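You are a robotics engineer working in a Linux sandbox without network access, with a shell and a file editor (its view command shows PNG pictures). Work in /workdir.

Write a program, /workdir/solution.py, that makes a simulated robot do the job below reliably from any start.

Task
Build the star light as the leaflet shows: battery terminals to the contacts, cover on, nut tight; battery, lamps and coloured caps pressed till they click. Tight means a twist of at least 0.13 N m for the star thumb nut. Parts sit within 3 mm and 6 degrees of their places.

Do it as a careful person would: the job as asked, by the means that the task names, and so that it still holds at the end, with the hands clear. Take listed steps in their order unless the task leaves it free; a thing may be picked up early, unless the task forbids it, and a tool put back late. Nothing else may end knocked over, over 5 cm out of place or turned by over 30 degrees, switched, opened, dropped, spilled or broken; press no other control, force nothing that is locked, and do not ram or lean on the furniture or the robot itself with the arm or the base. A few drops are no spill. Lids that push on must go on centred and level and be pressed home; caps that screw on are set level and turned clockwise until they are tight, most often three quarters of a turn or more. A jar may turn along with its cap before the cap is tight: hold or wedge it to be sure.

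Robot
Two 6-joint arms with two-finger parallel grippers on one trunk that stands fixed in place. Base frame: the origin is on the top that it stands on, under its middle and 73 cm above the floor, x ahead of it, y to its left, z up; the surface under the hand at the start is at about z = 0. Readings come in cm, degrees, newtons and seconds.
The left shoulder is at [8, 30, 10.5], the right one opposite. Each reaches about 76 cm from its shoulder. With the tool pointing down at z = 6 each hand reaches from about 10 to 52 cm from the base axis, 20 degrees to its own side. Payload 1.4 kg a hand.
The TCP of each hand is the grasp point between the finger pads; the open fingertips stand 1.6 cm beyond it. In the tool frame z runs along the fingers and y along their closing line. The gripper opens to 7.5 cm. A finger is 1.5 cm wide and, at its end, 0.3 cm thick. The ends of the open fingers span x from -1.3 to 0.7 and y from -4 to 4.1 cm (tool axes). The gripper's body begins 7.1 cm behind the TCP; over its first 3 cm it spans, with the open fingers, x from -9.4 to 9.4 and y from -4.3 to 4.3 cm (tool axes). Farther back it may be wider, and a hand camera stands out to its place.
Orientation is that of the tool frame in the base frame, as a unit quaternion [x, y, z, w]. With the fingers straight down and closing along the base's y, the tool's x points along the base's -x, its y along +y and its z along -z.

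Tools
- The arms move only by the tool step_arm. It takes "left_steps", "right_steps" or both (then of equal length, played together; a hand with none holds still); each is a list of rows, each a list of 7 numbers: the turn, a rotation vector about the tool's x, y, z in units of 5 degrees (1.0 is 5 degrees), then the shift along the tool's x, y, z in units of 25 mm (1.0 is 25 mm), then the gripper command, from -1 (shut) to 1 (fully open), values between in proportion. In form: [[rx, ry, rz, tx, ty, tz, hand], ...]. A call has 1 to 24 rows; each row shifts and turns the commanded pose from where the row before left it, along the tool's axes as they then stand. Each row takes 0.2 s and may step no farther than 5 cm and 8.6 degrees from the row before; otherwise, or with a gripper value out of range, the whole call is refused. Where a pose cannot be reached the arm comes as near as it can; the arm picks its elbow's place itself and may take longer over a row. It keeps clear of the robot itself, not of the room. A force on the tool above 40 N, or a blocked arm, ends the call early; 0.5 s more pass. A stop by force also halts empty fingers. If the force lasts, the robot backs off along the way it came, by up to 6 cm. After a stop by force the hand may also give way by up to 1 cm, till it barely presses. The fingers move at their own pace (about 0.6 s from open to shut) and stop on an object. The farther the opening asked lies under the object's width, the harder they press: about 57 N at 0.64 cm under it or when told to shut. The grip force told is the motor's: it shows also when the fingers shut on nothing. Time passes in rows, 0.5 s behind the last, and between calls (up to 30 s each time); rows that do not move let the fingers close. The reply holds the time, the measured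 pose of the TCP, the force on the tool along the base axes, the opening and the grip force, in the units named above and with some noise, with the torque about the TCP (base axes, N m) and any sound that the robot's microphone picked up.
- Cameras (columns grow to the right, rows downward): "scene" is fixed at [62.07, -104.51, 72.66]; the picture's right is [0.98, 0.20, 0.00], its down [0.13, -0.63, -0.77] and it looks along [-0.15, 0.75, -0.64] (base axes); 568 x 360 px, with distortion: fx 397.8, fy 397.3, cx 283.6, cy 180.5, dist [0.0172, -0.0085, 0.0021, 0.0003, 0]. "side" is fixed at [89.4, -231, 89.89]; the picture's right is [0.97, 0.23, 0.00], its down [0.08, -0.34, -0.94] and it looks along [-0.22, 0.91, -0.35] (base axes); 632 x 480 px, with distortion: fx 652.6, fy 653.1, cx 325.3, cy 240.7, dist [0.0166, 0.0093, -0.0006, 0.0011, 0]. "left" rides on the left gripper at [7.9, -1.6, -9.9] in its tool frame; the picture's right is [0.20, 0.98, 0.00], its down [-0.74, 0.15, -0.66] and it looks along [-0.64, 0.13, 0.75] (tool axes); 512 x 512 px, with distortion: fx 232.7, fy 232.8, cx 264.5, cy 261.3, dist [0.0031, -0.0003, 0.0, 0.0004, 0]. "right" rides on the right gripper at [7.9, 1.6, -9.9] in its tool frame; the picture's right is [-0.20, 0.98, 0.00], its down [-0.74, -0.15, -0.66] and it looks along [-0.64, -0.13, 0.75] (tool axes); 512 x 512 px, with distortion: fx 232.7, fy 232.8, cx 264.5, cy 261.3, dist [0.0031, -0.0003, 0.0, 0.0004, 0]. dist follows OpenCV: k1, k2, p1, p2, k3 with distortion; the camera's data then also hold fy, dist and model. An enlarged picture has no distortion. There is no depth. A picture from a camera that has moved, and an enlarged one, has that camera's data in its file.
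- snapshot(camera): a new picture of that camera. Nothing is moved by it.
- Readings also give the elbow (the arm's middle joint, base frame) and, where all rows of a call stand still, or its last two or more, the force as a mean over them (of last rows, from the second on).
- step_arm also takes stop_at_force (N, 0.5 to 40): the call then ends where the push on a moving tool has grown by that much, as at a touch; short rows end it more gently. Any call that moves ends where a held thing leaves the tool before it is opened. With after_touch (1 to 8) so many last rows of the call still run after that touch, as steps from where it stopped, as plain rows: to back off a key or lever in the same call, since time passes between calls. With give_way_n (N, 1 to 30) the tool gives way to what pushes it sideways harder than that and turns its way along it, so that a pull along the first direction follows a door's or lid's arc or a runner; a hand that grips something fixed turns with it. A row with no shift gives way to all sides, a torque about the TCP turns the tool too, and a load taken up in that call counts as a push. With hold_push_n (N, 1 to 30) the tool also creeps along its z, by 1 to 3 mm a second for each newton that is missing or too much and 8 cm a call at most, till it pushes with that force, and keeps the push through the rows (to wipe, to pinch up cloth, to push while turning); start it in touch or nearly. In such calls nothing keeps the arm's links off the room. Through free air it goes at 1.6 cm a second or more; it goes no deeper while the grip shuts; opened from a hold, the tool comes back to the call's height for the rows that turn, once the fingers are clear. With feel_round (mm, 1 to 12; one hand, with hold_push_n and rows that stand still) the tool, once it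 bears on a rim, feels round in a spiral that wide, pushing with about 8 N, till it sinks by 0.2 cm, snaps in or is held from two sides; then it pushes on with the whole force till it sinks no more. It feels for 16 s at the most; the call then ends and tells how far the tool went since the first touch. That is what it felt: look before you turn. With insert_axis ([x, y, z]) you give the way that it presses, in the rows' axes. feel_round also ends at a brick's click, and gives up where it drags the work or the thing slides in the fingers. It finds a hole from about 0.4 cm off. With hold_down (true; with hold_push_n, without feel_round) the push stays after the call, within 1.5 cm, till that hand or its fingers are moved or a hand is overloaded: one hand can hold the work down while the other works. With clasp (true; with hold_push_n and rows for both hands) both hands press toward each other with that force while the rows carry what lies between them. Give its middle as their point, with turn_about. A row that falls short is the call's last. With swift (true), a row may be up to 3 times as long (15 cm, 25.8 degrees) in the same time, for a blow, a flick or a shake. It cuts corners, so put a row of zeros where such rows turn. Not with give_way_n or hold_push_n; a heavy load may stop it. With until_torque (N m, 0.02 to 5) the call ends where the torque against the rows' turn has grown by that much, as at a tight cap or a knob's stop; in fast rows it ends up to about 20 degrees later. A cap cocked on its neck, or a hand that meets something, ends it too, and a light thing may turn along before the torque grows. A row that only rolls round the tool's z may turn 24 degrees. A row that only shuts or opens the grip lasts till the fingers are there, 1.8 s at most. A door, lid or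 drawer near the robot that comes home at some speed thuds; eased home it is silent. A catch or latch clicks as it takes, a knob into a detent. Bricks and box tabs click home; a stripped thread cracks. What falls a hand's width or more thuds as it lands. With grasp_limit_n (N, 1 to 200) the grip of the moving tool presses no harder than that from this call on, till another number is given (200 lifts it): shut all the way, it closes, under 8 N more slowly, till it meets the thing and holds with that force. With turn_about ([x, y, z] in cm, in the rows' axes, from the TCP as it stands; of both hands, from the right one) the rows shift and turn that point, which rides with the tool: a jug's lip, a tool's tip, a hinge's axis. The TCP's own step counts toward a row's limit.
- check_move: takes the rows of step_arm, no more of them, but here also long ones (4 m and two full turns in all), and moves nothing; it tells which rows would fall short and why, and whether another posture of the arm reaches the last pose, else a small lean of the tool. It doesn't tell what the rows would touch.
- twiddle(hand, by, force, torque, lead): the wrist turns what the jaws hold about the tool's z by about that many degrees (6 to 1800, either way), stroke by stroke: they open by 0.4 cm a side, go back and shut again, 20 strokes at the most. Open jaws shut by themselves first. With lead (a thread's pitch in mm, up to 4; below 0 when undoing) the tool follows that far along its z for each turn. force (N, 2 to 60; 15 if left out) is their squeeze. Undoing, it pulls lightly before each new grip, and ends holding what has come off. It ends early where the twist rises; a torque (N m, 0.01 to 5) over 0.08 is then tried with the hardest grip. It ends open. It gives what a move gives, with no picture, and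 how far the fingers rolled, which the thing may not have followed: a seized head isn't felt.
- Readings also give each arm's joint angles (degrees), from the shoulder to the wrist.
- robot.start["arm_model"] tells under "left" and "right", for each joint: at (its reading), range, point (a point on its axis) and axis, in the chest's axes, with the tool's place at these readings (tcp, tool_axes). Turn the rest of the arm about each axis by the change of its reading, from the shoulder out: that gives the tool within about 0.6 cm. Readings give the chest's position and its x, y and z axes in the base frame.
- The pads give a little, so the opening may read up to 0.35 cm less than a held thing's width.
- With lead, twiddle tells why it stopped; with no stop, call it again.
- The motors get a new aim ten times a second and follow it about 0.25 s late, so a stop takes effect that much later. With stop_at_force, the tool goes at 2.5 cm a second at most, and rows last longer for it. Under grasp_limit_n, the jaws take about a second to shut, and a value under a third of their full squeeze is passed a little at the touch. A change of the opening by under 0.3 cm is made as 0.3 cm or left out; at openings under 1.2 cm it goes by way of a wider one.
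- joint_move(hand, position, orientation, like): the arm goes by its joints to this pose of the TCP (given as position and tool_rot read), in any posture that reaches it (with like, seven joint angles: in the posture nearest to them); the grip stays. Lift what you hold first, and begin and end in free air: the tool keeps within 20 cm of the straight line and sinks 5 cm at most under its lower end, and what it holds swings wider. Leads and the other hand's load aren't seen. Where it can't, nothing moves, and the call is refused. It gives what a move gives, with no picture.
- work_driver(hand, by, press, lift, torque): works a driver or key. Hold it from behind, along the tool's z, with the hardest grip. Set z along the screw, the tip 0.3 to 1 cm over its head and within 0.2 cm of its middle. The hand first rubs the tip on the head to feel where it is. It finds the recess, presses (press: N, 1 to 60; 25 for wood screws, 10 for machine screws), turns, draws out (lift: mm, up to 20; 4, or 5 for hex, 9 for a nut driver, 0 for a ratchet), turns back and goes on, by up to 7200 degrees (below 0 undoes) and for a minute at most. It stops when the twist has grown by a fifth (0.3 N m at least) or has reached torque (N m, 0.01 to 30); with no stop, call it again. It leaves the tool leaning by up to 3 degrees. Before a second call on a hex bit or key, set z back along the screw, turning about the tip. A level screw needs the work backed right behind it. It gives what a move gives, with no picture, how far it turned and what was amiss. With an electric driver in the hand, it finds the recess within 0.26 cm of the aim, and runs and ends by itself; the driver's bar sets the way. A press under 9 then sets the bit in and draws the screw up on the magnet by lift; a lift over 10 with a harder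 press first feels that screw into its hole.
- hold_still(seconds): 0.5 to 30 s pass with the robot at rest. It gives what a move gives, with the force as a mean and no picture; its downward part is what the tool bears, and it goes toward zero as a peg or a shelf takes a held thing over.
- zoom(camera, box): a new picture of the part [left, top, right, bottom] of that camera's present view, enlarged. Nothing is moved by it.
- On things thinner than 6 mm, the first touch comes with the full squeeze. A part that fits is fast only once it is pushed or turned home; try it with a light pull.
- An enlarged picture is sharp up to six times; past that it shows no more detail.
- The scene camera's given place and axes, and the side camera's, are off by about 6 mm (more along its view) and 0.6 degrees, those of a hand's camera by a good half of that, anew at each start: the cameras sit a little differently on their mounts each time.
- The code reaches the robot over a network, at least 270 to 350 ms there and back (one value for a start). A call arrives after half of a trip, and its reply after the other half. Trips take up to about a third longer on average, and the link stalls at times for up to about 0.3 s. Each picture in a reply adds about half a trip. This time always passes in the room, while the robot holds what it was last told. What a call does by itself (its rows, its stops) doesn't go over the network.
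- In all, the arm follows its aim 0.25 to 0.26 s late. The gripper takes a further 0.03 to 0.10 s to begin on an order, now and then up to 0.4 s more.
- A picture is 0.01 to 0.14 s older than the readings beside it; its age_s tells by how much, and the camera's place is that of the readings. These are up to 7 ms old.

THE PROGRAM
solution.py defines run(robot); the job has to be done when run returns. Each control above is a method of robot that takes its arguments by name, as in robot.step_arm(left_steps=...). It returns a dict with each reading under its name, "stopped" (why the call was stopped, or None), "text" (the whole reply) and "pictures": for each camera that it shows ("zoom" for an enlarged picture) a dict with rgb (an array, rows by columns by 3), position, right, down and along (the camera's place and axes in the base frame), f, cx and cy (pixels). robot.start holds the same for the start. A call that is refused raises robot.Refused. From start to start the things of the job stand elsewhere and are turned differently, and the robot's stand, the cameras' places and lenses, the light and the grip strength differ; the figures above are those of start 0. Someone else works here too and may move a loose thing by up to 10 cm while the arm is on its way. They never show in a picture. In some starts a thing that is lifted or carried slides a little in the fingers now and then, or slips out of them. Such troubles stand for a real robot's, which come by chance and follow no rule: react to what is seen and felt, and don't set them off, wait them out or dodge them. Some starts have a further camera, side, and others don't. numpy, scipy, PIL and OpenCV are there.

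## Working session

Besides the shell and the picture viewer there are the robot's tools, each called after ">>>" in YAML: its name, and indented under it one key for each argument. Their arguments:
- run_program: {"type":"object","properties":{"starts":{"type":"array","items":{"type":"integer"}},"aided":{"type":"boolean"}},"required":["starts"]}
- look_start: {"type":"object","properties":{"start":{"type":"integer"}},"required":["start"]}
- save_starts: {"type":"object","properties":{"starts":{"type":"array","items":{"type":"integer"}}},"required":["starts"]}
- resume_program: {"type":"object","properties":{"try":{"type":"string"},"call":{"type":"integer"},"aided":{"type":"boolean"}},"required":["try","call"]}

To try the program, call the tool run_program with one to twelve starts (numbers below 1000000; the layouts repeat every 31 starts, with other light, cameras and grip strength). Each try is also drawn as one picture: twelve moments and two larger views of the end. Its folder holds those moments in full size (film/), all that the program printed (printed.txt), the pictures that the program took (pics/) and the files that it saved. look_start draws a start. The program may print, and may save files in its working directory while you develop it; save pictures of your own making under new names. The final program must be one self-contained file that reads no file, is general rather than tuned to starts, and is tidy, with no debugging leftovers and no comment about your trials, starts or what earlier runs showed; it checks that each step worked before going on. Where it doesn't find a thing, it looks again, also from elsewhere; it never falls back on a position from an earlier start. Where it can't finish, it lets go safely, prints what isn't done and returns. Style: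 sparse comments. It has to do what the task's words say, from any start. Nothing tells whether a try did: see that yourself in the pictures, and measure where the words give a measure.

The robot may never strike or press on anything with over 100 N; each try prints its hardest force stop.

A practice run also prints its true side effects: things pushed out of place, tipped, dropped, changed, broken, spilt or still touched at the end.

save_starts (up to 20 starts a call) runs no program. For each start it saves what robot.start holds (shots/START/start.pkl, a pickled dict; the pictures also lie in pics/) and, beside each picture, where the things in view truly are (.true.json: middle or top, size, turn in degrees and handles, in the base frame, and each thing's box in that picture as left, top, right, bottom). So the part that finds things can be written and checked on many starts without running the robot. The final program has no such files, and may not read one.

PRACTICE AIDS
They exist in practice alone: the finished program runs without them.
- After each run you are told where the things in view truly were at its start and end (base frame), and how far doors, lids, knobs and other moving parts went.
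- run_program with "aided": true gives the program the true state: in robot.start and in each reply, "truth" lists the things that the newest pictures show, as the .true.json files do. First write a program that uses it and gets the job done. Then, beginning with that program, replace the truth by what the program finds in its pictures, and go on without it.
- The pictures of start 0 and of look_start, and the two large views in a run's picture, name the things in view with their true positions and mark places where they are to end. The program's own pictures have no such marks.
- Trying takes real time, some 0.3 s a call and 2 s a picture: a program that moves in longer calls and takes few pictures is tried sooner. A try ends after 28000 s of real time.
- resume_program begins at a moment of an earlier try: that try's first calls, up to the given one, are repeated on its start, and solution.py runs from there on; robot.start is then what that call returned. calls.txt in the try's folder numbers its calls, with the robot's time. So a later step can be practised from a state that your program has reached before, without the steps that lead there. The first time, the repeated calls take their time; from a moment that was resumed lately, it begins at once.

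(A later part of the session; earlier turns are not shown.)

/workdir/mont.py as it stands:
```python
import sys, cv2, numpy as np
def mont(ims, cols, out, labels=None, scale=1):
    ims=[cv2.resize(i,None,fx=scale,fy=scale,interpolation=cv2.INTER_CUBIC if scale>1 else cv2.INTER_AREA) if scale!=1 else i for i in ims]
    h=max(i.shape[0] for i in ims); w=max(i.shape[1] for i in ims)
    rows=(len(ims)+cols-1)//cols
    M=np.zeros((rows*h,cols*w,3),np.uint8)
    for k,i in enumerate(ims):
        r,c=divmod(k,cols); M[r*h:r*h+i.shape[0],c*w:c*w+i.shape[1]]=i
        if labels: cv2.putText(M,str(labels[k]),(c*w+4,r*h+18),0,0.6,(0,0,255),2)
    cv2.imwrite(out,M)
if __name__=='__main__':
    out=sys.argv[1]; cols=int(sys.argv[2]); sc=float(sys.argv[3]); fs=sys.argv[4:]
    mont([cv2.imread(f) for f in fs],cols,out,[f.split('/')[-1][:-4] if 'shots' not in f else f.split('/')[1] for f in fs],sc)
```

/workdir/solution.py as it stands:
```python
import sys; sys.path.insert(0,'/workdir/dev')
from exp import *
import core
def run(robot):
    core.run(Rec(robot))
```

```bash
cd /workdir && for s in 806 828 836 826 825 819 810 815 823 820; do echo $s strokes $(grep -c "  stroke" runs/072_start$s/log.txt) setdowns $(grep -c "set down" runs/072_start$s/log.txt) $(grep "set down" runs/072_start$s/log.txt | grep -v lamp | grep -v " cap" | wc -l); done; cat L; ./L 072_start820 "surveyed" 200 | grep -v "lower\|CHECKP\|fingers\| dip " | head -120
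```

```text
806 strokes 11 setdowns 8 3
828 strokes 11 setdowns 10 1
836 strokes 11 setdowns 5 0
826 strokes 11 setdowns 7 1
825 strokes 11 setdowns 7 1
819 strokes 11 setdowns 5 1
810 strokes 11 setdowns 4 0
815 strokes 11 setdowns 8 1
823 strokes 11 setdowns 6 2
820 strokes 11 setdowns 9 0
#!/bin/bash
# L run_start [from-pattern]
f=/workdir/runs/$1/log.txt
sed -n "/${2:-CHECKPOINT surveyed}/,\$p" $f | sed 's/np.float64//g; s/  */ /g' | cut -c1-${3:-220}
[43 117s] CHOOSE battery [30]
[47 136s] confirm battery 0.14 0.72 [ -1.17 0.29 -0.11 108.54 8.58 14.83] [-22.47 -11.9 1.74] [-0. 0. 1.]
[48 136s] confirm battery 0.75 0.75 [ 0. -0.01 -0.01 0.06 0.01 0. ] [-22.46 -11.88 1.71] [-0. 0.01 1. ]
[48 136s] plan battery 4.2 open 4.21 width 2.61 True tool z [-0. -0.01 -1. ] y [-0.35 -0.94 0.01] [ -0.34 -0.73 -0.2 7.92 15. -91.21]
[52 150s] confirm lamp 0.62 0.63 [-0.08 -0.07 0.15 -1.57 0.08 0.22] [-33.93 -11.45 1.6 ] [-0.7 -0.71 -0.02]
[53 150s] confirm battery 0.72 0.72 [-0.02 0.03 -0.02 -0.47 0.06 -0.49] [-22.45 -11.91 1.69] [-0. 0. 1.]
[53 150s] plan battery 0.5 open 4.21 width 2.61 True tool z [ 0.01 0.01 -1. ] y [-0.36 -0.93 -0.01] [0.02 0.07 0.03 1.07 0.15 0.47]
[57 166s] at grip [-0.03 0.02 -0.01] [-0.23 0.43 -0.79] [0.1 0.3 1.8]
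[58 168s] closed 2.5 2.61 32.9 [ 0.01 0.01 -0.16]
[59 170s] bring battery [0.28] [-0.01 -0. -1. ]
[60 175s] STOP step_arm stopped in row 23 (right hand): the held thing left the tool; the commanded pose is now the measured one
[60 175s] TROUBLE stopped on the way: stopped in row 23 (right hand): the held thing left the tool; the commanded pose is now the measured one
[65 182s] survey [24.29 17.09 65.37 82.49 89.75 46.41] ['battery']
[66 182s] cand battery [ 1.36 -1.41 2.29] battery 0.79 1
[66 182s] CHOOSE battery [3.25]
[70 220s] confirm lamp 0.6 0.63 [ 0.13 -0.03 0.07 -0.8 -0.18 0.01] [-21.21 2.03 1.56] [-1. -0. -0.]
[71 220s] cand nut [-3.66 0.82 1.59] nut 0.32 1
[72 220s] confirm battery 0.74 0.68 [-0.31 0.21 0.07 1.21 -0.94 -0.26] [-0.71 -1.01 3.22] [0.02 0.03 1. ]
[72 220s] plan battery 2.1 open 4.21 width 2.61 True tool z [ 0.03 0.03 -1. ] y [-0.13 -0.99 -0.03] [-0.37 -0.19 -0.05 1.28 1.54 0.09]
[76 240s] at grip [ 0.07 -0.04 -0. ] [ 0.52 -0.73 -0.3 ] [-1.6 0. 0.7]
[77 242s] closed 2.56 2.61 33.2 [ 0.09 0.01 -0.09]
[78 244s] bring battery [1.51] [-0.01 -0. -1. ]
[82 248s] in hand battery 0.57 0.46 [ 0.03 -0.03 -0.05 -0.23 0.18 0.17] at [-0.02 -0.02 1.64]
[82 248s] or 0.66 0.64 [ 0.11 -0.01 -0.34 0.4 -1.89 0.04]
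[84 248s] sight 0.68 845 [ 0.03 0.16 -0.15 -0.3 0.1 0.19]
[92 260s] dipped [ 0.02 -0.04 0.11] 0.11 [-4.2 -1.1 -1.2]
[93 262s] sunk [ 0.02 -0.07 -0.01] 0.16 [-3. 0.2 6.4]
[94 264s] press 10 [-0.8 0.07 4.51] [-4.2 1.9 9.5] 2.52
[95 266s] press 17 [-0.84 0.09 4.3 ] [-3.5 1. 16.5] 2.52
[96 268s] press 24 [-0.84 0.05 4.14] [-6.2 0.3 23.8] 2.52
[97 269s] pecked (0.13, 0) [ 0.17 -0.01 -0.36] -0.36
[102 274s] sight 0.63 864 [ 0.12 0.07 -0.11 -0.29 0.19 -0.05]
[102 274s] sits battery 0.8 0.76 [ 0.18 0.1 -0.29 0.52 -1.42 0.07]
[102 274s] raised -0.22
[102 274s] TROUBLE the battery is not home
[108 281s] sight 0.57 840 [ 0.1 0.13 -0.13 -0.33 0.09 0.01]
[108 281s] sits battery 0.76 0.69 [ 0.1 0.23 -0.26 6.4 -0.93 0.87]
[108 281s] raised -0.07
[111 287s] press 10 [-0.71 0.11 5.56] [-4. -0.7 9.5] 0.02
[112 289s] press 17 [-0.75 0.09 5.48] [-4.5 0.3 15.4] 0.02
[113 291s] press 24 [-0.75 0.02 5.3 ] [-5.1 2.5 25.5] 0.02
[114 293s] press 30 [-0.81 -0.17 4.81] [-4.3 5. 30.8] 0.02
[115 295s] press 30 [-0.82 -0.15 4.81] [-5.8 3.3 29.5] 0.02
[116 296s] pressed [ 0.11 -0.05 -0.1 ]
[116 296s] TROUBLE the battery did not click
[118 300s] CHOOSE battery [1.68]
[122 307s] confirm battery 0.59 0.63 [ 0.21 -0.07 0.14 0.83 -2.06 0.26] [-0.63 0.06 3.5 ] [0.04 0.01 1. ]
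[122 307s] plan battery 0.6 open 4.21 width 2.61 True tool z [ 0.05 0.01 -1. ] y [-0. 1. 0.01] [-0.14 -0.1 -0.19 -0.48 -2.62 -0.22]
[130 326s] at grip [-0.01 -0.01 -0.04] [-0.44 -0.47 0.1 ] [ 2. -0.5 1.8]
[131 328s] closed 2.5 2.61 31.4 [ 0.11 0.02 -0.08]
[132 330s] bring battery [0.02] [ 0.01 0. -1. ]
[136 334s] in hand battery 0.55 0.49 [ 0.03 0.09 0.04 -0.05 -1.17 -0.3 ] at [0.1 0.09 1.71]
[136 334s] or 0.61 0.59 [ 0.04 0.04 0.33 0.37 -3.28 -1.04]
[138 334s] sight 0.7 735 [ 0.03 0.11 -0.19 -0.25 0.37 -0.04]
[145 345s] dipped [-0.14 0.01 0.32] 0.32 [-5.4 -0.7 -1.2]
[146 347s] sunk [-0.2 0.05 0.17] 0.35 [-0.3 0.7 6.7]
[146 347s] pecked (0.13, 0) [-0.07 0.05 0.17] 0.35
[155 359s] STOP step_arm stopped in row 4 (right hand): the force on the tool changed by as much as was asked; the commanded pose now lies on the row's line, as far along as the tool got
[155 359s] dipped [ 0.04 -0.02 0.55] 0.59 [0. 0.1 1.5]
[156 361s] sunk [-0.07 -0.02 0.43] 0.62 [-0.8 -0.2 6.9]
[156 361s] pecked (0.13, 0.13) [0.06 0.11 0.43] 0.62
[165 374s] STOP step_arm stopped in row 4 (right hand): the force on the tool changed by as much as was asked; the commanded pose now lies on the row's line, as far along as the tool got
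[165 374s] dipped [-0.06 -0.1 0.59] 0.68 [2.3 0.6 3.3]
[166 376s] sunk [-0.12 -0.09 0.5 ] 0.64 [-3.7 -2.7 5.3]
[166 376s] pecked (0.13, -0.13) [ 0.01 -0.22 0.5 ] 0.64
[172 384s] STOP step_arm stopped in row 4 (right hand): the force on the tool changed by as much as was asked; the commanded pose now lies on the row's line, as far along as the tool got
[172 384s] dipped [0. 0.02 0.57] 0.61 [-2.1 -0.5 1.4]
[173 386s] sunk [ 0.01 -0.01 0.47] 0.55 [-4.5 -0.7 3.1]
[173 386s] pecked (0.28, 0) [ 0.29 -0.01 0.47] 0.55
[180 396s] dipped [-0.14 -0.02 0.28] 0.28 [-3.4 -0.1 -0.1]
[181 398s] SOUND heard snap
[181 398s] sunk [-0.12 -0.01 0.09] 0.19 [-0.6 0.2 3.7]
[182 399s] pecked (0, 0) [-0.16 -0.01 0.1 ] 0.16
[184 402s] CHOOSE cover [0.97]
[188 406s] cand lamp [-34.98 3.32 1.67] lamp 0.22 2
[189 406s] confirm cover 0.95 0.95 [ 0.14 0.06 0.19 0.1 -1.26 -0.2 ] [-30.22 -1.57 1.98] [-0. -0.01 1. ]
[189 406s] plan cover 0.9 open 5.6 width 4.0 True tool z [ 0.01 -0. -1. ] y [-0.11 0.99 -0. ] [-0.09 0.05 -0.23 -0.38 -1.81 0.09]
[194 424s] at grip [-0.03 -0.05 -0.04] [0.02 0.94 0.31] [-0.8 0. 1.6]
[195 426s] closed 3.92 4.0 23.6 [ 0.13 0. -0.16]
[196 427s] bring cover [1.24] [-0.01 0. -1. ]
[200 433s] in hand cover 0.79 0.59 [-0.04 0.05 0.24 -0.25 -0.67 -0.09] at [-0.05 0.05 1.31]
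[202 433s] sight 0.81 585 [-0.02 0.09 -0.19 -0.34 0.27 0.02]
[207 441s] sink 0.6 [-0.05 0.04 0.66] 0.69 [-0.1 0.6 1.4]
[208 442s] dipped [-0.04 0.03 0.31] 0.34 [-0.7 0.3 1. ]
[209 444s] sunk [-0.05 0.06 -0.05] 0.06 [-1.5 -1.4 4.2]
[214 448s] sight 0.78 642 [-0.06 0.07 -0.08 -0.26 0.35 0.04]
[214 448s] sits cover 0.93 0.84 [-0.01 -0.07 -0.1 0.5 -0.85 0.4 ]
[214 448s] raised -0.02
[214 448s] CHOOSE nut [0.67]
[218 453s] confirm lamp 0.49 0.51 [-0.01 0.21 -0.02 0.05 -0.06 0.02] [-21.24 15.2 1.63] [-1. 0. -0.01]
[219 453s] confirm nut 0.62 0.62 [-0.01 0.18 0.01 -0.03 0.15 -0.1 ] [-27.5 4.32 1.61] [-0. 0. 1.]
[219 453s] plan nut 0.3 open 3.96 width 2.36 True tool z [-0.01 0. -1. ] y [-0.07 1. 0. ] [-0.02 0.19 -0.02 -0.01 0.34 0.44]
[226 467s] at grip [ 0.05 -0.05 0.01] [-0.01 0.18 -0.52] [0.8 1.2 1.9]
[227 469s] closed 2.29 2.36 22.9 [ 0.1 0. -0.15]
[228 471s] bring nut [0.58 3.58] [ 0. -0. -1.]
[232 478s] in hand nut 0.36 0.51 [-0.01 0.03 0. 0.09 0.04 -0.06] at [0.09 0.03 0.99]
[232 478s] or 0.38 0.54 [-0.01 0.04 -0.04 2.02 -4.37 -0.82]
[234 478s] sight 0.73 836 [ 0.28 -0. -0.11 -0.35 -0.07 -0.18]
[239 487s] sink 0.5 [ 0.04 -0.01 0.43] 0.43 [-4.8 -1.1 -0.3]
[240 488s] dipped [ 0.03 -0.01 0.38] 0.52 [0.9 1.2 5.2]
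[241 490s] sunk [ 0.06 -0.02 0.35] 0.54 [1. 2.6 7. ]
[244 499s] stroke [-0.17 0.01 -0.12] [-0.07 0.05 0.07] 2.27 95.3341323502537
[250 509s] sight 0.76 833 [ 0.11 0.09 -0.11 -0.25 -0.17 0.14]
[251 511s] regrip [ 0.07 0.06 -0.08]
[255 523s] stroke [-0.14 0.03 -0.21] [-0.18 -0.07 0.05] 2.18 96.41373950964625
[261 534s] sight 0.76 847 [ 0.11 0.09 -0.11 -0.16 -0.08 0.16]
[262 536s] regrip [ 0.07 0.13 -0.02]
[266 547s] stroke [ 0.02 -0.07 -0.16] [-0.13 0.04 0.07] 2.3 96.3877482510597
[272 557s] sight 0.76 850 [ 0.13 0.12 -0.11 -0.25 -0.18 0.18]
[273 559s] regrip [ 0.06 0.13 -0.01]
[277 570s] stroke [-0.01 -0.07 -0.1 ] [-0.14 -0.05 0.06] 2.18 96.91898760196312
[283 580s] sight 0.76 855 [ 0.11 0.15 -0.12 -0.21 -0.06 0.13]
[284 583s] regrip [ 0.11 0.14 -0.03]
[288 594s] stroke [-0.06 -0.03 -0.06] [-0.1 0.04 0.06] 2.3 96.61887202301271
[294 604s] sight 0.76 842 [ 0.18 0.16 -0.11 -0.22 -0.1 0.26]
[295 606s] regrip [-0.03 0.02 -0.1 ]
[299 617s] stroke [ 0.06 -0.15 -0.1 ] [-0.17 -0.03 0.05] 2.18 96.69495632272508
[305 627s] sight 0.76 847 [ 0.1 0.23 -0.1 -0.18 -0.02 0.38]
[306 629s] regrip [ 0.07 -0.03 -0.16]
[310 640s] stroke [-0.01 -0.07 -0.14] [-0.04 0.01 0.06] 2.3 96.68438758767364
```

```bash
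cd /workdir && grep -n "SOUND" runs/072_start820/log.txt | head -20; ls runs/072_start820 | head -60; ./L 072_start819 "surveyed" 200 | grep -v "lower\|CHECKP\|fingers\| dip " | head -60
```

```text
148:[181 398s]    SOUND heard snap
309:[450 927s]    SOUND heard snap
367:[524 1056s]    SOUND heard snap
421:[588 1176s]    SOUND heard snap
472:[652 1296s]    SOUND heard snap
544:[748 1474s]    SOUND heard snap
584:[794 1549s]    SOUND heard snap
622:[838 1624s]    SOUND heard snap
671:[896 1728s]    SOUND heard snap
722:[958 1840s]    SOUND heard snap
779:[1025 1964s]    SOUND heard snap
calls.pkl
calls.txt
cp1015.pkl
cp1028.pkl
cp132.pkl
cp184.pkl
cp196.pkl
cp214.pkl
cp228.pkl
cp358.pkl
cp379.pkl
cp390.pkl
cp412.pkl
cp422.pkl
cp43.pkl
cp440.pkl
cp453.pkl
cp471.pkl
cp482.pkl
cp496.pkl
cp508.pkl
cp527.pkl
cp548.pkl
cp558.pkl
cp574.pkl
cp59.pkl
cp591.pkl
cp612.pkl
cp624.pkl
cp639.pkl
cp655.pkl
cp66.pkl
cp693.pkl
cp713.pkl
cp723.pkl
cp739.pkl
cp751.pkl
cp763.pkl
cp78.pkl
cp783.pkl
cp797.pkl
cp808.pkl
cp827.pkl
cp841.pkl
cp857.pkl
cp867.pkl
cp885.pkl
cp899.pkl
cp917.pkl
cp930.pkl
cp947.pkl
cp961.pkl
cp969.pkl
cp973.pkl
cp982.pkl
cp986.pkl
cp999.pkl
d0025_found.jpg
d0025_found.pkl
d0026_found.jpg
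[51 155s] CHOOSE battery [2.24]
[56 197s] confirm battery 0.76 0.76 [ 0.1 -0.26 -0.04 -1.34 -0.67 0.06] [-24.43 -14.24 1.44] [-0. -0.02 1. ]
[56 197s] plan battery 1.8 open 4.21 width 2.61 True tool z [-0.01 0.03 -1. ] y [ 0.42 -0.91 -0.03] [-0.07 -0.22 0.02 1.84 -0.76 -0.08]
[61 205s] at grip [ 0.03 -0.04 0.03] [ 0.08 0.24 -0.46] [0. 0.3 1.1]
[62 207s] closed 2.52 2.61 32.0 [ 0. 0.03 -0. ]
[63 208s] bring battery [0.37] [-0. -0. -1.]
[68 218s] in hand battery 0.6 0.53 [-0.04 -0.03 -0.03 -0.34 0.12 0.29] at [-0.03 -0.03 1.7 ]
[70 218s] sight 0.76 785 [-0.01 0.21 -0.13 -0.05 0.28 0.2 ]
[76 227s] STOP step_arm stopped in row 5 (right hand): the force on the tool changed by as much as was asked; the commanded pose now lies on the row's line, as far along as the tool got
[76 227s] dipped [0.09 0.19 0.52] 0.52 [-5.2 -1.7 -1.8]
[77 229s] sunk [-0.03 0.15 0.46] 0.55 [-1.1 -0.8 3.2]
[77 229s] pecked (0.13, 0) [0.1 0.15 0.46] 0.55
[81 235s] STOP step_arm stopped in row 5 (right hand): the force on the tool changed by as much as was asked; the commanded pose now lies on the row's line, as far along as the tool got
[81 235s] dipped [-0.04 0.01 0.52] 0.52 [-4.3 -1.2 0. ]
[82 237s] sunk [-0.06 0.01 0.48] 0.51 [-4.1 -0.9 1.2]
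[82 237s] pecked (0.13, 0.13) [0.07 0.14 0.48] 0.51
[88 244s] dipped [-0.05 0.05 0.45] 0.52 [-3.5 -0.6 2.7]
[89 246s] sunk [-0.04 0.04 0.42] 0.58 [ 1.1 -0.6 5.9]
[89 246s] pecked (0.13, -0.13) [ 0.09 -0.09 0.42] 0.58
[95 254s] dipped [0.03 0.02 0.35] 0.45 [-1.8 -2.1 3.5]
[96 256s] sunk [ 0.02 -0.02 -0.1 ] 0.21 [ 2.9 -0.3 11.6]
[97 258s] press 10 [-0.63 0.28 4.84] [ 2.7 -0.1 10.1] 2.52
[98 260s] press 17 [-0.67 0.24 4.74] [ 2.8 -1.4 16.4] 2.52
[99 262s] press 24 [-0.71 0.2 4.59] [ 1.1 -2.6 24.7] 2.52
[100 263s] pecked (0.28, 0) [ 0.32 -0.01 -0.06] -0.04
[105 267s] sight 0.72 849 [ 0.02 0.08 -0.08 -0.2 0.16 0.18]
[105 267s] sits battery 0.74 0.66 [ 0.15 -0.06 -0.14 -2.47 0.19 0.38]
[105 267s] raised -0.08
[105 267s] TROUBLE the battery is not home
[111 275s] sight 0.73 822 [-0.02 0.19 -0.07 -0.19 0.15 0.17]
[111 275s] sits battery 0.7 0.57 [ 0.19 0.02 -0.2 -0.7 -0.04 0.26]
[111 275s] raised -0.18
[115 282s] SOUND heard snap
[115 282s] press 10 [-1.04 0.09 5.4 ] [ 1.3 -0.5 11.6] 0.0
[116 283s] pressed [-0.08 -0.12 -0.28]
[118 286s] CHOOSE cover [1.26]
[122 292s] confirm cover 1.03 1.03 [ 0.1 -0.12 0.06 -0.79 -0.75 -0.05] [-32.18 -0.57 1.96] [-0.01 -0.04 1. ]
[122 292s] plan cover 0.8 open 5.6 width 4.0 True tool z [-0.01 0.01 -1. ] y [-0.07 -1. -0.01] [-0.05 -0.15 -0.05 -1.04 -1.7 -0.18]
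[126 300s] at grip [-0.03 -0. -0.01] [-0.26 0.02 0.21] [-1.6 0.2 2.4]
[127 301s] closed 3.93 4.0 21.7 [-0. -0.03 -0.17]
[128 304s] STOP step_arm stopped in row 4 (right hand): the held thing left the tool; the commanded pose is now the measured one
[128 304s] bring cover [inf] [ 0. 0. -1.]
[128 304s] set down cover 1.2 [ 0. -22. 1.16] [0. 0. 1.] [-0. 0. -1.] [ 0. -0. 1.]
[131 310s] TROUBLE the cover slipped out
[136 316s] survey [ 1.89 -11.93 116.44 75.86 89.8 -94. ] ['cover']
[137 316s] confirm lamp 0.53 0.53 [-0.02 -0. -0.13 -1.02 0.26 -0.01] [-24.45 -9.28 1.69] [-1. -0. -0.]
[140 323s] survey [ -0.87 -28.04 118.24 75.33 91.95 -36.99] ['cover']
[143 328s] survey [-11. -0.13 106.06 74.48 89.89 13.1 ] ['cover']
[146 332s] survey [-26.17 14.17 69.15 82.1 90.21 45.77] ['cover']
[149 337s] survey [-36.23 -17.98 113.98 78.54 69.05 -13.16] ['cover']
[152 340s] survey [-36.23 -17.98 113.98 78.54 69.05 -13.16] ['cover']
[155 345s] survey [ -3.59 -2.44 120.7 78.12 49.65 33.6 ] ['cover']
[156 345s] cand cover [-31.79 -0.54 3.21] cover 0.92 1
[156 345s] CHOOSE cover [1.4]
[161 373s] confirm cover 1.02 1.02 [-0.12 0.05 0.05 -0.26 -0.14 0.08] [-32.57 -0.14 1.88] [0.02 0.01 1. ]
[161 373s] plan cover 0.6 open 5.6 width 4.0 True tool z [-0.02 -0.01 -1. ] y [-0.02 -1. 0.01] [ 0.15 0.06 -0.07 0.25 -0.25 -0.13]
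[165 380s] at grip [-0.03 0.05 0.08] [ 0.22 0.11 -0.08] [-0.2 -1. 1.5]
[166 382s] closed 3.93 4.0 21.7 [-0.01 0.08 -0.23]
[167 384s] bring cover [0.35] [-0. -0. -1.]
[172 393s] in hand cover 0.79 0.62 [-0.1 -0.03 -0.01 -0.01 -0.01 0.01] at [-0.07 -0.03 1. ]
```

```bash
cd /workdir && ./L 072_start826 "surveyed" 170 | grep -v "lower\|CHECKP\|fingers\| dip \|STOP\|dipped\|sunk" | head -90;  ./L 072_start828 "surveyed" 200 | grep -v "lower\|CHECKP\|fingers\| dip " | head -30
```

```text
[43 125s] CHOOSE battery [6.75]
[47 138s] confirm battery 0.82 0.82 [ 0.03 0.03 -0.11 3. 0.18 -0.72] [-34.85 4.96 1.13] [0.27 0.1 0.96]
[47 138s] plan battery 5.5 open 4.21 width 2.61 True tool z [ 0.27 0.01 -0.96] y [-0.19 -0.98 -0.07] [ 0.04 0. 0.2 1.23 -0.83 0.16]
[51 145s] at grip [-0.05 -0.03 0.08] [-0.53 0.93 0.06] [-0.2 -1.2 1.5]
[52 148s] closed 0.0 2.61 1.7 [-0.01 0.05 -0.23]
[52 148s] TROUBLE the battery was not gripped
[57 156s] survey [54.86 27.64 66.56 74.71 71.09 2.67] ['battery']
[58 156s] cand battery [-38.74 2.39 2.29] battery 0.7 1
[58 156s] CHOOSE battery [6.85]
[62 175s] confirm battery 0.61 0.61 [ 0.01 -0.06 -0.03 -0.08 -0.02 -0.77] [-40.33 2.96 0.8 ] [0.01 0. 1. ]
[62 175s] plan battery 6.6 open 4.21 width 2.61 True tool z [ 0.02 -0. -1. ] y [-0.21 -0.98 0. ] [-0.02 0.06 0.06 -0.21 0.25 0.81]
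[66 186s] at grip [-0.06 0.01 -0.05] [-0.4 0.48 -0.16] [-0.4 0.6 1.2]
[67 188s] closed 2.51 2.61 30.8 [-0.07 0.03 -0.22]
[68 190s] bring battery [2.2] [ 0.01 -0. -1. ]
[72 196s] in hand battery 0.43 0.33 [ 0.04 0.09 0.04 -0.01 0.39 -0.05] at [0.08 0.09 1.58]
[72 196s] or 0.57 0.52 [-0.03 0. 0.52 1.7 2.23 -1.68]
[74 196s] sight 0.76 869 [ 0.21 0.13 -0.16 -0.26 0.22 -0.19]
[85 213s] pecked (0.13, 0) [ 0.21 -0.01 0.95] 1.14
[95 226s] pecked (0.13, 0.13) [0.16 0.05 0.95] 1.11
[102 237s] pecked (0.13, -0.13) [ 0.23 -0.01 0.96] 0.99
[112 250s] pecked (0.28, 0) [0.33 0.01 0.67] 0.9
[120 261s] pecked (0, 0) [0.19 0.02 0.79] 0.87
[130 274s] pecked (0.13, 0) [ 0.13 -0.05 0.74] 0.91
[130 274s] TROUBLE the battery did not go in
[132 277s] bring battery [1.99] [ 0.01 -0. -1. ]
[136 281s] in hand battery 0.3 0.32 [-0.27 -0.07 0.01 -0.11 -0.03 -0.28] at [-0.14 0.01 1.43]
[136 281s] or 0.4 0.52 [ -0.15 -0.09 0.54 2.66 -13.56 -1.61]
[138 281s] sight 0.73 883 [ 0.13 0.15 -0.21 -0.32 0.19 0.05]
[147 295s] pecked (0.13, 0) [0.16 0.02 0.95] 1.01
[157 310s] pecked (0.13, 0.13) [0.2 0.04 0.92] 1.08
[164 319s] pecked (0.13, -0.13) [ 0.18 -0.12 0.86] 1.05
[174 334s] pecked (0.28, 0) [ 0.21 -0.07 0.92] 0.97
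[180 343s] pecked (0, 0) [0. 0.11 0.89] 0.95
[185 350s] pecked (0.13, 0) [0.09 0.07 0.89] 1.08
[185 350s] TROUBLE the battery did not go in
[187 353s] bring battery [2.06] [ 0.01 -0. -1. ]
[191 357s] in hand battery 0.31 0.33 [-0.02 -0. 0.02 -0.01 0.16 -0.06] at [-0.17 0.01 1.43]
[191 357s] or 0.41 0.53 [-0.19 -0.04 0.35 0.99 6.87 0.58]
[193 357s] sight 0.71 879 [ 0.2 0.16 -0.17 -0.28 0.21 -0.09]
[202 372s] pecked (0.13, 0) [0.2 0.02 0.81] 0.92
[212 385s] pecked (0.13, 0.13) [0.2 0.04 0.83] 0.93
[222 398s] pecked (0.13, -0.13) [ 0.21 -0. 0.85] 1.02
[229 408s] pecked (0.28, 0) [0.3 0.02 0.84] 1.04
[239 421s] pecked (0, 0) [0.01 0.05 0.81] 0.86
[249 435s] pecked (0.13, 0) [ 0.07 -0.04 0.93] 1.02
[249 435s] TROUBLE the battery did not go in
[251 438s] set down battery 1.4 [19. -5. 1.76] [0. 0. 1.] [-0. 0. -1.] [ 0. -0. 1.]
[257 452s] CHOOSE battery [1.52]
[262 460s] confirm battery 0.55 0.58 [-0.38 -0.06 -0.03 -0.38 0.22 -2.07] [19.33 -5.2 1.73] [-0. -0.01 1. ]
[262 460s] plan battery 0.7 open 4.21 width 2.61 True tool z [ 0.02 -0.01 -1. ] y [-0.67 -0.75 -0.01] [ 0.35 -0.05 0.07 0.37 1.1 1.71]
[266 470s] at grip [0.01 0.04 0.01] [-0.27 -0.07 -0.41] [-0.4 0.5 2.4]
[267 472s] closed 2.51 2.61 31.0 [ 0.02 0.02 -0.22]
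[268 473s] bring battery [0.41] [ 0. -0. -1.]
[272 481s] in hand battery 0.52 0.43 [ 0.34 0.06 0.02 -0.09 -2.08 -0.11] at [0.25 0.06 1.75]
[272 481s] or 0.61 0.58 [ 0.35 0.02 0.37 -0.31 -4.77 -0.32]
[274 481s] sight 0.77 737 [ 0.15 0.21 -0.16 -0.02 0.22 -0.17]
[282 495s] SOUND heard snap
[282 495s] press 10 [-0.51 0.18 4.87] [ 1.6 -2. 9.4] 2.51
[283 496s] pecked (0.13, 0) [-0.17 -0.03 0.02] 0.02
[285 500s] CHOOSE cover [3.86]
[289 506s] confirm lamp 0.35 0.45 [-0.11 -0.18 0.05 6.18 -2.18 50.15] [-38.12 -12.14 0.96] [-0.66 0.75 0.11]
[290 506s] confirm cover 0.93 0.93 [-0.07 0.21 -0.02 -0.12 -0.14 0.45] [-26.11 -3.88 2. ] [-0.01 -0.01 1. ]
[290 506s] plan cover 3.0 open 5.6 width 4.0 True tool z [-0.01 -0.01 -1. ] y [-0.4 -0.92 0.02] [-0.1 -0.23 0.06 -0.22 0.24 -0.4 ]
[294 517s] at grip [ 0.05 -0. 0. ] [ 0.08 -0.17 -0.49] [-0.9 -0.3 1.4]
[295 519s] closed 3.91 4.0 20.9 [ 0.02 0.14 -0.13]
[296 521s] bring cover [2.72] [-0. 0. -1.]
[300 526s] in hand cover 0.74 0.54 [ 0.19 0.02 0.24 -0.04 -1.1 0.08] at [0.05 0.02 1.48]
[302 526s] sight 0.81 599 [ 0.24 0.12 -0.17 -0.16 0.2 -0.21]
[308 536s] sink 0.6 [ 0.03 -0.04 0.75] 0.78 [-0.9 -0.5 1. ]
[315 544s] sight 0.79 686 [ 0.23 0.09 -0.17 -0.1 0.08 -0.21]
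[315 544s] sits cover 1.03 0.94 [ 0.04 -0.08 -0.12 -0.03 0.94 -0.06]
[315 544s] raised -0.06
[315 544s] CHOOSE nut [0.61]
[319 549s] confirm lamp 0.59 0.59 [-0. -0.04 0.14 0.2 -0.12 0. ] [-25.24 -9.7 1.67] [-1. -0. 0.]
[320 549s] confirm nut 0.79 0.79 [ 0.03 0.2 -0. 0.03 -0.02 0.36] [-19.85 -11.91 1.61] [ 0. -0. 1.]
[320 549s] plan nut 0.3 open 3.96 width 2.36 True tool z [ 0. -0. -1.] y [-0.53 -0.85 0. ] [-0.08 -0.2 0. -0. 0.01 -0.5 ]
[324 560s] at grip [-0.01 0.06 0.05] [-0.26 0.08 0.04] [-0.9 0.3 1.8]
[325 562s] closed 2.26 2.36 26.8 [-0.08 0.07 -0.14]
[326 564s] bring nut [0.56 3.56] [ 0. -0. -1.]
[330 569s] in hand nut 0.38 0.52 [-0. 0.03 0.02 0.1 0.01 -0.1 ] at [0.09 0.03 1.03]
[330 569s] or 0.39 0.56 [-0. 0.03 0.05 0.66 -1.95 -1.94]
[332 569s] sight 0.77 786 [ 0.1 0.18 -0.18 -0.31 0.09 -0.03]
[340 582s] sink 0.5 [ 0.03 -0.04 0.49] 0.52 [-4. -1.3 1.2]
[345 594s] stroke [-0.04 0.01 -0.01] [0.01 0.15 0.09] 2.17 94.73755685869861
[351 604s] sight 0.79 807 [ 0.07 0.21 -0.17 -0.21 0.07 0.09]
[352 606s] regrip [0.01 0.08 0.06]
[356 618s] stroke [ 0.14 -0.16 -0.1 ] [-0.13 -0.13 0.07] 2.29 96.52792440905061
[362 628s] sight 0.8 797 [ 0.07 0.24 -0.16 -0.24 0.15 0.12]
[363 630s] regrip [-0.02 -0.02 0.06]
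[367 643s] stroke [ 0.15 -0.14 -0.03] [-0.16 -0.16 0.09] 2.17 96.64056050788727
[49 141s] CHOOSE battery [30]
[53 158s] confirm battery 0.27 0.57 [ -1.66 -0.97 -0.09 -6.77 -14.69 7.45] [-35.46 1.22 0.87] [ 0.33 0.01 -0.94]
[53 158s] TROUBLE the battery has moved
[58 176s] survey [ 68.02 15.79 69. 80.09 89.99 -73.97] ['battery']
[59 176s] cand battery [-32.01 0.95 2.29] battery 0.69 1
[59 176s] CHOOSE battery [30]
[63 202s] confirm battery 0.23 0.56 [ -1.07 -0.35 0.32 -5.23 -14.53 -2.48] [-34.5 0.9 1.16] [ 0.35 0.07 -0.93]
[63 202s] plan battery 30 open 4.21 width 2.61 False tool z [ 0.11 -0.04 -0.99] y [ 0.2 -0.98 0.06] [-1.21 -0.53 1.67 -5.39 45.33 2.16]
[67 217s] confirm battery 0.69 0.76 [-0. 0.26 0.1 1.01 0.04 -2.68] [-34.44 0.65 1.06] [ 0.35 0.06 -0.94]
[67 217s] plan battery 30 open 4.21 width 2.61 False tool z [ 0.11 -0.03 -0.99] y [ 0.26 -0.96 0.06] [-0.01 0.28 0.2 0.53 0.07 -3.22]
[71 235s] at grip [-0.01 -0.02 -0. ] [ 0.18 -0.21 -0.16] [ 0.6 5.4 -0.6]
[72 237s] closed 2.54 2.61 30.5 [-0.06 0.1 -0.02]
[73 238s] set down battery 39.2 [-25. -3. 1.76] [ 0. 0. -1.] [-0.24 -0.09 -0.97] [-0. 0. -1.]
[78 266s] CHOOSE battery [30]
[83 276s] confirm battery 0.23 0.56 [ -0.25 -0.01 0.06 179.6 -1.16 0.1 ] [-25.24 -3.08 1.7 ] [-0. -0.01 1. ]
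[84 276s] cand nut [-25.25 -3.28 1.59] battery 0.57 1
[85 276s] cand battery [-27.99 -3.88 2.29] battery 0.5 0
[86 276s] confirm battery 0.66 0.58 [ 0.17 0.02 -0.14 -0.04 0.11 0.41] [-25.03 -2.96 1.55] [-0. -0.01 1. ]
[86 276s] plan battery 4.4 open 4.21 width 2.61 True tool z [ 0. -0.01 -1. ] y [-0.36 0.93 -0.01] [-1.19 0.05 0.57 0.1 45.11 -1. ]
[90 299s] confirm battery 0.62 0.6 [ 0.03 0.04 -0.02 -0.32 0.38 -0.61] [-25. -2.92 1.67] [-0.01 -0.01 1. ]
[90 299s] plan battery 0.7 open 4.21 width 2.61 True tool z [-0.01 -0.03 -1. ] y [-0.34 0.94 -0.02] [-0.08 0.08 0.06 0.91 0.85 0.78]
[94 310s] at grip [-0.02 0.09 0.03] [-0.09 -0.19 -0.29] [-0.4 0. 2.6]
[95 311s] closed 2.5 2.61 33.5 [-0.02 0.1 0. ]
[96 313s] bring battery [0.19] [ 0. -0. -1.]
[100 318s] in hand battery 0.58 0.53 [ 0.03 0.05 0.06 -0.13 0.28 0.01] at [0.01 0.06 1.83]
[100 318s] or 0.61 0.58 [ 0.04 0.02 0.22 -0.94 -0.46 0.1 ]
[102 318s] sight 0.76 731 [ 0.19 0.05 -0.11 -0.1 0.09 -0.15]
[108 328s] dipped [-0.13 0. 0.07] 0.07 [-6.4 -1.5 -1.7]
[109 330s] sunk [-0.14 0.03 -0.03] 0.09 [-2.4 -0.7 4.5]
[110 332s] press 10 [-0.76 0.06 4.97] [ 3. 0.3 10.4] 2.5
```

```bash
cd /workdir && ls runs/072_start820/*.jpg | sed -n 10,40p; python3 mont.py m.png 4 0.6 runs/072_start820/d0072_confirm.jpg runs/072_start820/d0082_hand.jpg runs/072_start820/d0102_sits.jpg runs/072_start820/d0108_sits.jpg runs/072_start820/d0122_confirm.jpg runs/072_start820/d0136_hand.jpg runs/072_start819/d0105_sits.jpg runs/072_start819/d0111_sits.jpg
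```

```text
runs/072_start820/d0037_found.jpg
runs/072_start820/d0038_found.jpg
runs/072_start820/d0042_found.jpg
runs/072_start820/d0043_found.jpg
runs/072_start820/d0047_confirm.jpg
runs/072_start820/d0048_confirm.jpg
runs/072_start820/d0052_confirm.jpg
runs/072_start820/d0053_confirm.jpg
runs/072_start820/d0066_found.jpg
runs/072_start820/d0070_confirm.jpg
runs/072_start820/d0072_confirm.jpg
runs/072_start820/d0082_hand.jpg
runs/072_start820/d0084_sight.jpg
runs/072_start820/d0102_sight.jpg
runs/072_start820/d0102_sits.jpg
runs/072_start820/d0108_sight.jpg
runs/072_start820/d0108_sits.jpg
runs/072_start820/d0122_confirm.jpg
runs/072_start820/d0136_hand.jpg
runs/072_start820/d0138_sight.jpg
runs/072_start820/d0189_confirm.jpg
runs/072_start820/d0200_hand.jpg
runs/072_start820/d0202_sight.jpg
runs/072_start820/d0214_sight.jpg
runs/072_start820/d0214_sits.jpg
runs/072_start820/d0218_confirm.jpg
runs/072_start820/d0219_confirm.jpg
runs/072_start820/d0232_hand.jpg
runs/072_start820/d0234_sight.jpg
runs/072_start820/d0250_sight.jpg
runs/072_start820/d0261_sight.jpg
```

View /workdir/m.png

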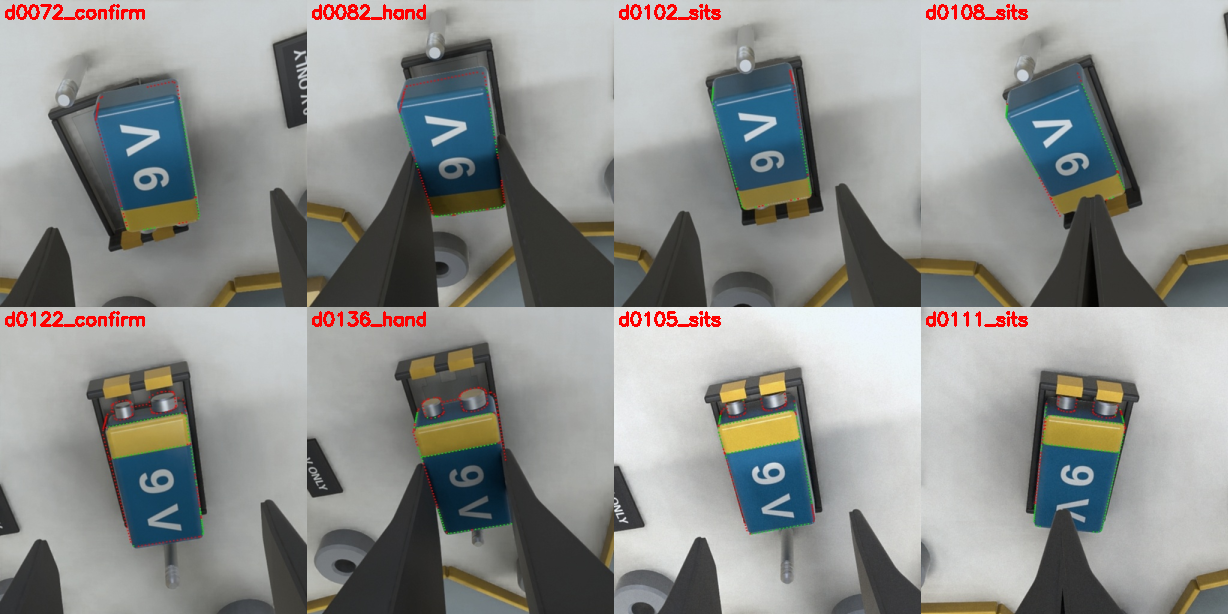

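```bash
cd /workdir && cat build.py dev/lint.py && python3 build.py sol && python3 dev/lint.py; awk 'length>120{print FILENAME": "FNR": "length}' solution.py; wc solution.py; grep -n "DBG\|log(\|dump(\|checkpoint\|open(\|pickle" solution.py | head; sed -n 1,150p solution.py
```

```text
import glob,sys,re
src="\n\n".join(open(f).read().rstrip()+"\n" for f in sorted(glob.glob('/workdir/src/*.py')))
open('/workdir/dev/core.py','w').write(src.replace('DEG = np.pi / 180','from lib2 import log, dump, checkpoint\nDEG = np.pi / 180'))
clean="".join(l for l in src.splitlines(True) if '#DBG' not in l)
open('/workdir/dev/clean.py','w').write(clean)
if 'sol' in sys.argv: open('/workdir/solution.py','w').write(clean)
import ast,re,collections
src=open('/workdir/dev/clean.py').read();t=ast.parse(src)
names=collections.Counter()
for n in ast.walk(t):
    if isinstance(n,ast.Name) and isinstance(n.ctx,ast.Load): names[n.id]+=1
    if isinstance(n,ast.Attribute) and isinstance(n.ctx,ast.Load): names[n.attr]+=1
for n in ast.walk(t):
    if isinstance(n,(ast.FunctionDef,ast.ClassDef)) and not names[n.name] and not n.name.startswith('__') and n.name!='run': print('unused def',n.name)
    if isinstance(n,ast.Attribute) and isinstance(n.ctx,ast.Store) and not names[n.attr]: print('unused attr',n.attr,n.lineno)
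    if isinstance(n,(ast.Import,ast.ImportFrom)):
        for a in n.names:
            if not names[a.asname or a.name]: print('unused import',a.name)
    if isinstance(n,ast.FunctionDef):
        ld={x.id for x in ast.walk(n) if isinstance(x,ast.Name) and isinstance(x.ctx,ast.Load)}
        for x in ast.walk(n):
            if isinstance(x,ast.Name) and isinstance(x.ctx,ast.Store) and x.id not in ld and x.id!='_': print('unused local',n.name,x.id)
        for a in n.args.args:
            if a.arg not in ld and a.arg!='self': print('unused arg',n.name,a.arg)
for n in t.body:
    if isinstance(n,ast.Assign):
        for x in ast.walk(n):
            if isinstance(x,ast.Name) and isinstance(x.ctx,ast.Store) and not names[x.id]: print('unused const',x.id)
import builtins
defined=set(dir(builtins))
for n in ast.walk(t):
    if isinstance(n,ast.Name) and isinstance(n.ctx,ast.Store): defined.add(n.id)
    if isinstance(n,(ast.FunctionDef,ast.ClassDef)): defined.add(n.name)
    if isinstance(n,ast.arg): defined.add(n.arg)
    if isinstance(n,ast.alias): defined.add(n.asname or n.name)
    if isinstance(n,ast.ExceptHandler) and n.name: defined.add(n.name)
for n in ast.walk(t):
    if isinstance(n,ast.Name) and n.id not in defined: print('undefined',n.id,n.lineno)
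print([l for l in src.split('\n') if re.search(r'\b(log|dump|checkpoint|open|print)\(',l)])
['    return np.concatenate([rgb[..., ::2] / total - 1 / 3, 0.06 * np.log(total)], -1)', '    light = np.log(8 + view.rgb[..., :2].mean(-1))', '            size = np.log(stats[k, cv2.CC_STAT_AREA] / view.scale(point) ** 2 / (1.3 * kind.radius ** 2))', '                print(f"Setback: {trouble}.")', '        print(f"Stopped: {trouble}.")', '    print(f"Not fitted: {\', \'.join(left)}." if left else "The star light is built.")']
  2201  13777 110638 solution.py
368:    return np.concatenate([rgb[..., ::2] / total - 1 / 3, 0.06 * np.log(total)], -1)
1075:    light = np.log(8 + view.rgb[..., :2].mean(-1))
1182:            size = np.log(stats[k, cv2.CC_STAT_AREA] / view.scale(point) ** 2 / (1.3 * kind.radius ** 2))
"""Builds the star light: battery, cover, nut, lamps, caps. Units: cm, degrees, newtons."""
import os

for _name in ("OMP_NUM_THREADS", "OPENBLAS_NUM_THREADS"):
    os.environ.setdefault(_name, "1")

import copy
import itertools
from collections import namedtuple
from functools import cached_property

import cv2
import numpy as np
from scipy.ndimage import gaussian_filter1d
from scipy.optimize import least_squares
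from scipy.spatial import ConvexHull
from scipy.spatial.transform import Rotation

DEG = np.pi / 180
X, Y, Z = np.eye(3)


# ---------------------------------------------------------------- geometry

def rot(axis, angle):
    vec = np.asarray(axis, float) * np.asarray(angle, float)[..., None] * DEG
    size, K = np.linalg.norm(vec, axis=-1)[..., None, None], np.cross(np.eye(3), vec[..., None, :])
    return np.eye(3) + np.sinc(size / np.pi) * K + 0.5 * np.sinc(size / (2 * np.pi)) ** 2 * (K @ K)


def pose(R=np.eye(3), p=(0, 0, 0)):
    R, p = np.asarray(R, float), np.asarray(p, float)
    T = np.zeros(np.broadcast_shapes(R.shape[:-2], p.shape[:-1]) + (4, 4))
    T[..., :3, :3], T[..., :3, 3], T[..., 3, 3] = R, p, 1
    return T


def shift(x=0.0, y=0.0, z=0.0):
    return pose(p=(x, y, z))


def inv(T):
    R = np.swapaxes(T[..., :3, :3], -1, -2)
    return pose(R, -(R @ T[..., :3, 3:])[..., 0])


def apply(T, points):
    points = np.asarray(points, float)
    if points.ndim == 1:
        return T[..., :3, :3] @ points + T[..., :3, 3]
    return points @ np.swapaxes(T[..., :3, :3], -1, -2) + T[..., None, :3, 3]


def twist(x):
    return pose(rot(x[3:6], 1.0), x[:3])


def untwist(T):
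    turn = Rotation.from_matrix(T[..., :3, :3].reshape(-1, 3, 3)).as_rotvec() / DEG
    return np.concatenate([T[..., :3, 3], turn.reshape(T.shape[:-2] + (3,))], -1)


def unit(v):
    v = np.asarray(v, float)
    return v / np.maximum(np.linalg.norm(v, axis=-1, keepdims=True), 1e-9)


def norm(v):
    return np.linalg.norm(v, axis=-1)


def angle_between(a, b):
    return np.arccos(np.clip((unit(a) * unit(b)).sum(-1), -1, 1)) / DEG


def heading(v):
    return np.arctan2(v[..., 1], v[..., 0]) / DEG


def swing(a, b):
    """The shortest rotation that takes direction a to direction b."""
    return rot(unit(np.cross(a, b)), angle_between(a, b))


def blend(A, B, t):
    turn = untwist(inv(A) @ B)[3:]
    t = np.asarray(t, float)
    return pose(A[:3, :3] @ rot(turn, t), A[:3, 3] + t[..., None] * (B[:3, 3] - A[:3, 3]))


def grid(*axes):
    return np.array(list(itertools.product(*axes)), float).T


# -------------------------------------------------------------- kinematics

UPPER, FORE, BEND, WRIST = 26.4, 25.224, 13.76, 7.4
TOOL = np.array([4.4, 0, 16.63])
LOW = np.array([-140, -85, 31, -86, 18, -115.0])
HIGH = np.array([165, 112, 170, 86, 162, 115.0])


def forward(base, q):
    """Tool pose, and the places of elbow, wrist pitch joint, wrist motor and wrist centre."""
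    q = np.moveaxis(np.asarray(q, float), -1, 0)
    A = rot(Z, q[0])
    elbow = base + 2 * A[..., 0] + UPPER * (A @ rot(Y, q[1]))[..., 2]
    pitch = elbow + FORE * (A @ rot(Y, q[1] + q[2] - BEND))[..., 2]
    B = A @ rot(Y, q[1] + q[2] + q[3])
    centre = pitch + WRIST * B[..., 2]
    R = B @ rot(X, q[4] - 90) @ rot(Z, q[5])
    return pose(R, centre + R @ TOOL), np.stack([elbow, pitch, centre - 5.5 * B[..., 0], centre], -2)


def inverse(base, T, stretch=False):
    """Joint angles of a tool pose; out of reach they are NaN, or with `stretch` the nearest."""
    R = T[..., :3, :3]
    w = T[..., :3, 3] - R @ TOOL - base
    yaw = heading(w)
    M = rot(Z, -yaw) @ R
    pitch = np.arctan2(M[..., 0, 2], M[..., 2, 2]) / DEG % 360
    M = rot(Y, -pitch) @ M
    side = np.arctan2(-M[..., 1, 2], M[..., 2, 2]) / DEG
    roll = heading((rot(X, -side) @ M)[..., 0])
    r = np.hypot(w[..., 0], w[..., 1]) - 2 - WRIST * np.sin(pitch * DEG)
    h = w[..., 2] - WRIST * np.cos(pitch * DEG)
    c = (r * r + h * h - UPPER ** 2 - FORE ** 2) / (2 * UPPER * FORE)
    bend = np.arccos(np.clip(c, -1, 1) if stretch else np.where(np.abs(c) <= 1, c, np.nan))
    shoulder = (np.arctan2(r, h) - np.arctan2(FORE * np.sin(bend), UPPER + FORE * np.cos(bend))) / DEG
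    elbow = bend / DEG + BEND
    return np.stack([yaw, shoulder, elbow, pitch - shoulder - elbow, side + 90, roll], -1)


def leeway(q):
    return np.nan_to_num(np.minimum(q - LOW, HIGH - q).min(-1), nan=-99.0)


def bent(q, flex):
    """True joint angles from the motors': an offset each, and a sag with the hand's lever about the joint."""
    upper, fore, pitch, side = (a * DEG for a in (q[..., 1], q[..., 1] + q[..., 2] - BEND, q[..., 1:4].sum(-1),
                                                  q[..., 4] - 90))
    hand = (WRIST + 4 * np.cos(side)) * np.sin(pitch)
    elbow = FORE * np.sin(fore) + hand
    levers = 0 * hand, UPPER * np.sin(upper) + elbow - 35, elbow - 28, hand, 4 * np.sin(side) * np.cos(pitch), 0 * hand
    return q + flex[0] + flex[1] * np.stack(levers, -1)


# ------------------------------------------------------------------ models

# Colours as they look once the mat is balanced to MAT.
```

```bash
cd /workdir && cp solution.py keep/final_d.py && md5sum solution.py
```

```text
44173295c43da91409b05a16f4c90ae8  solution.py
```

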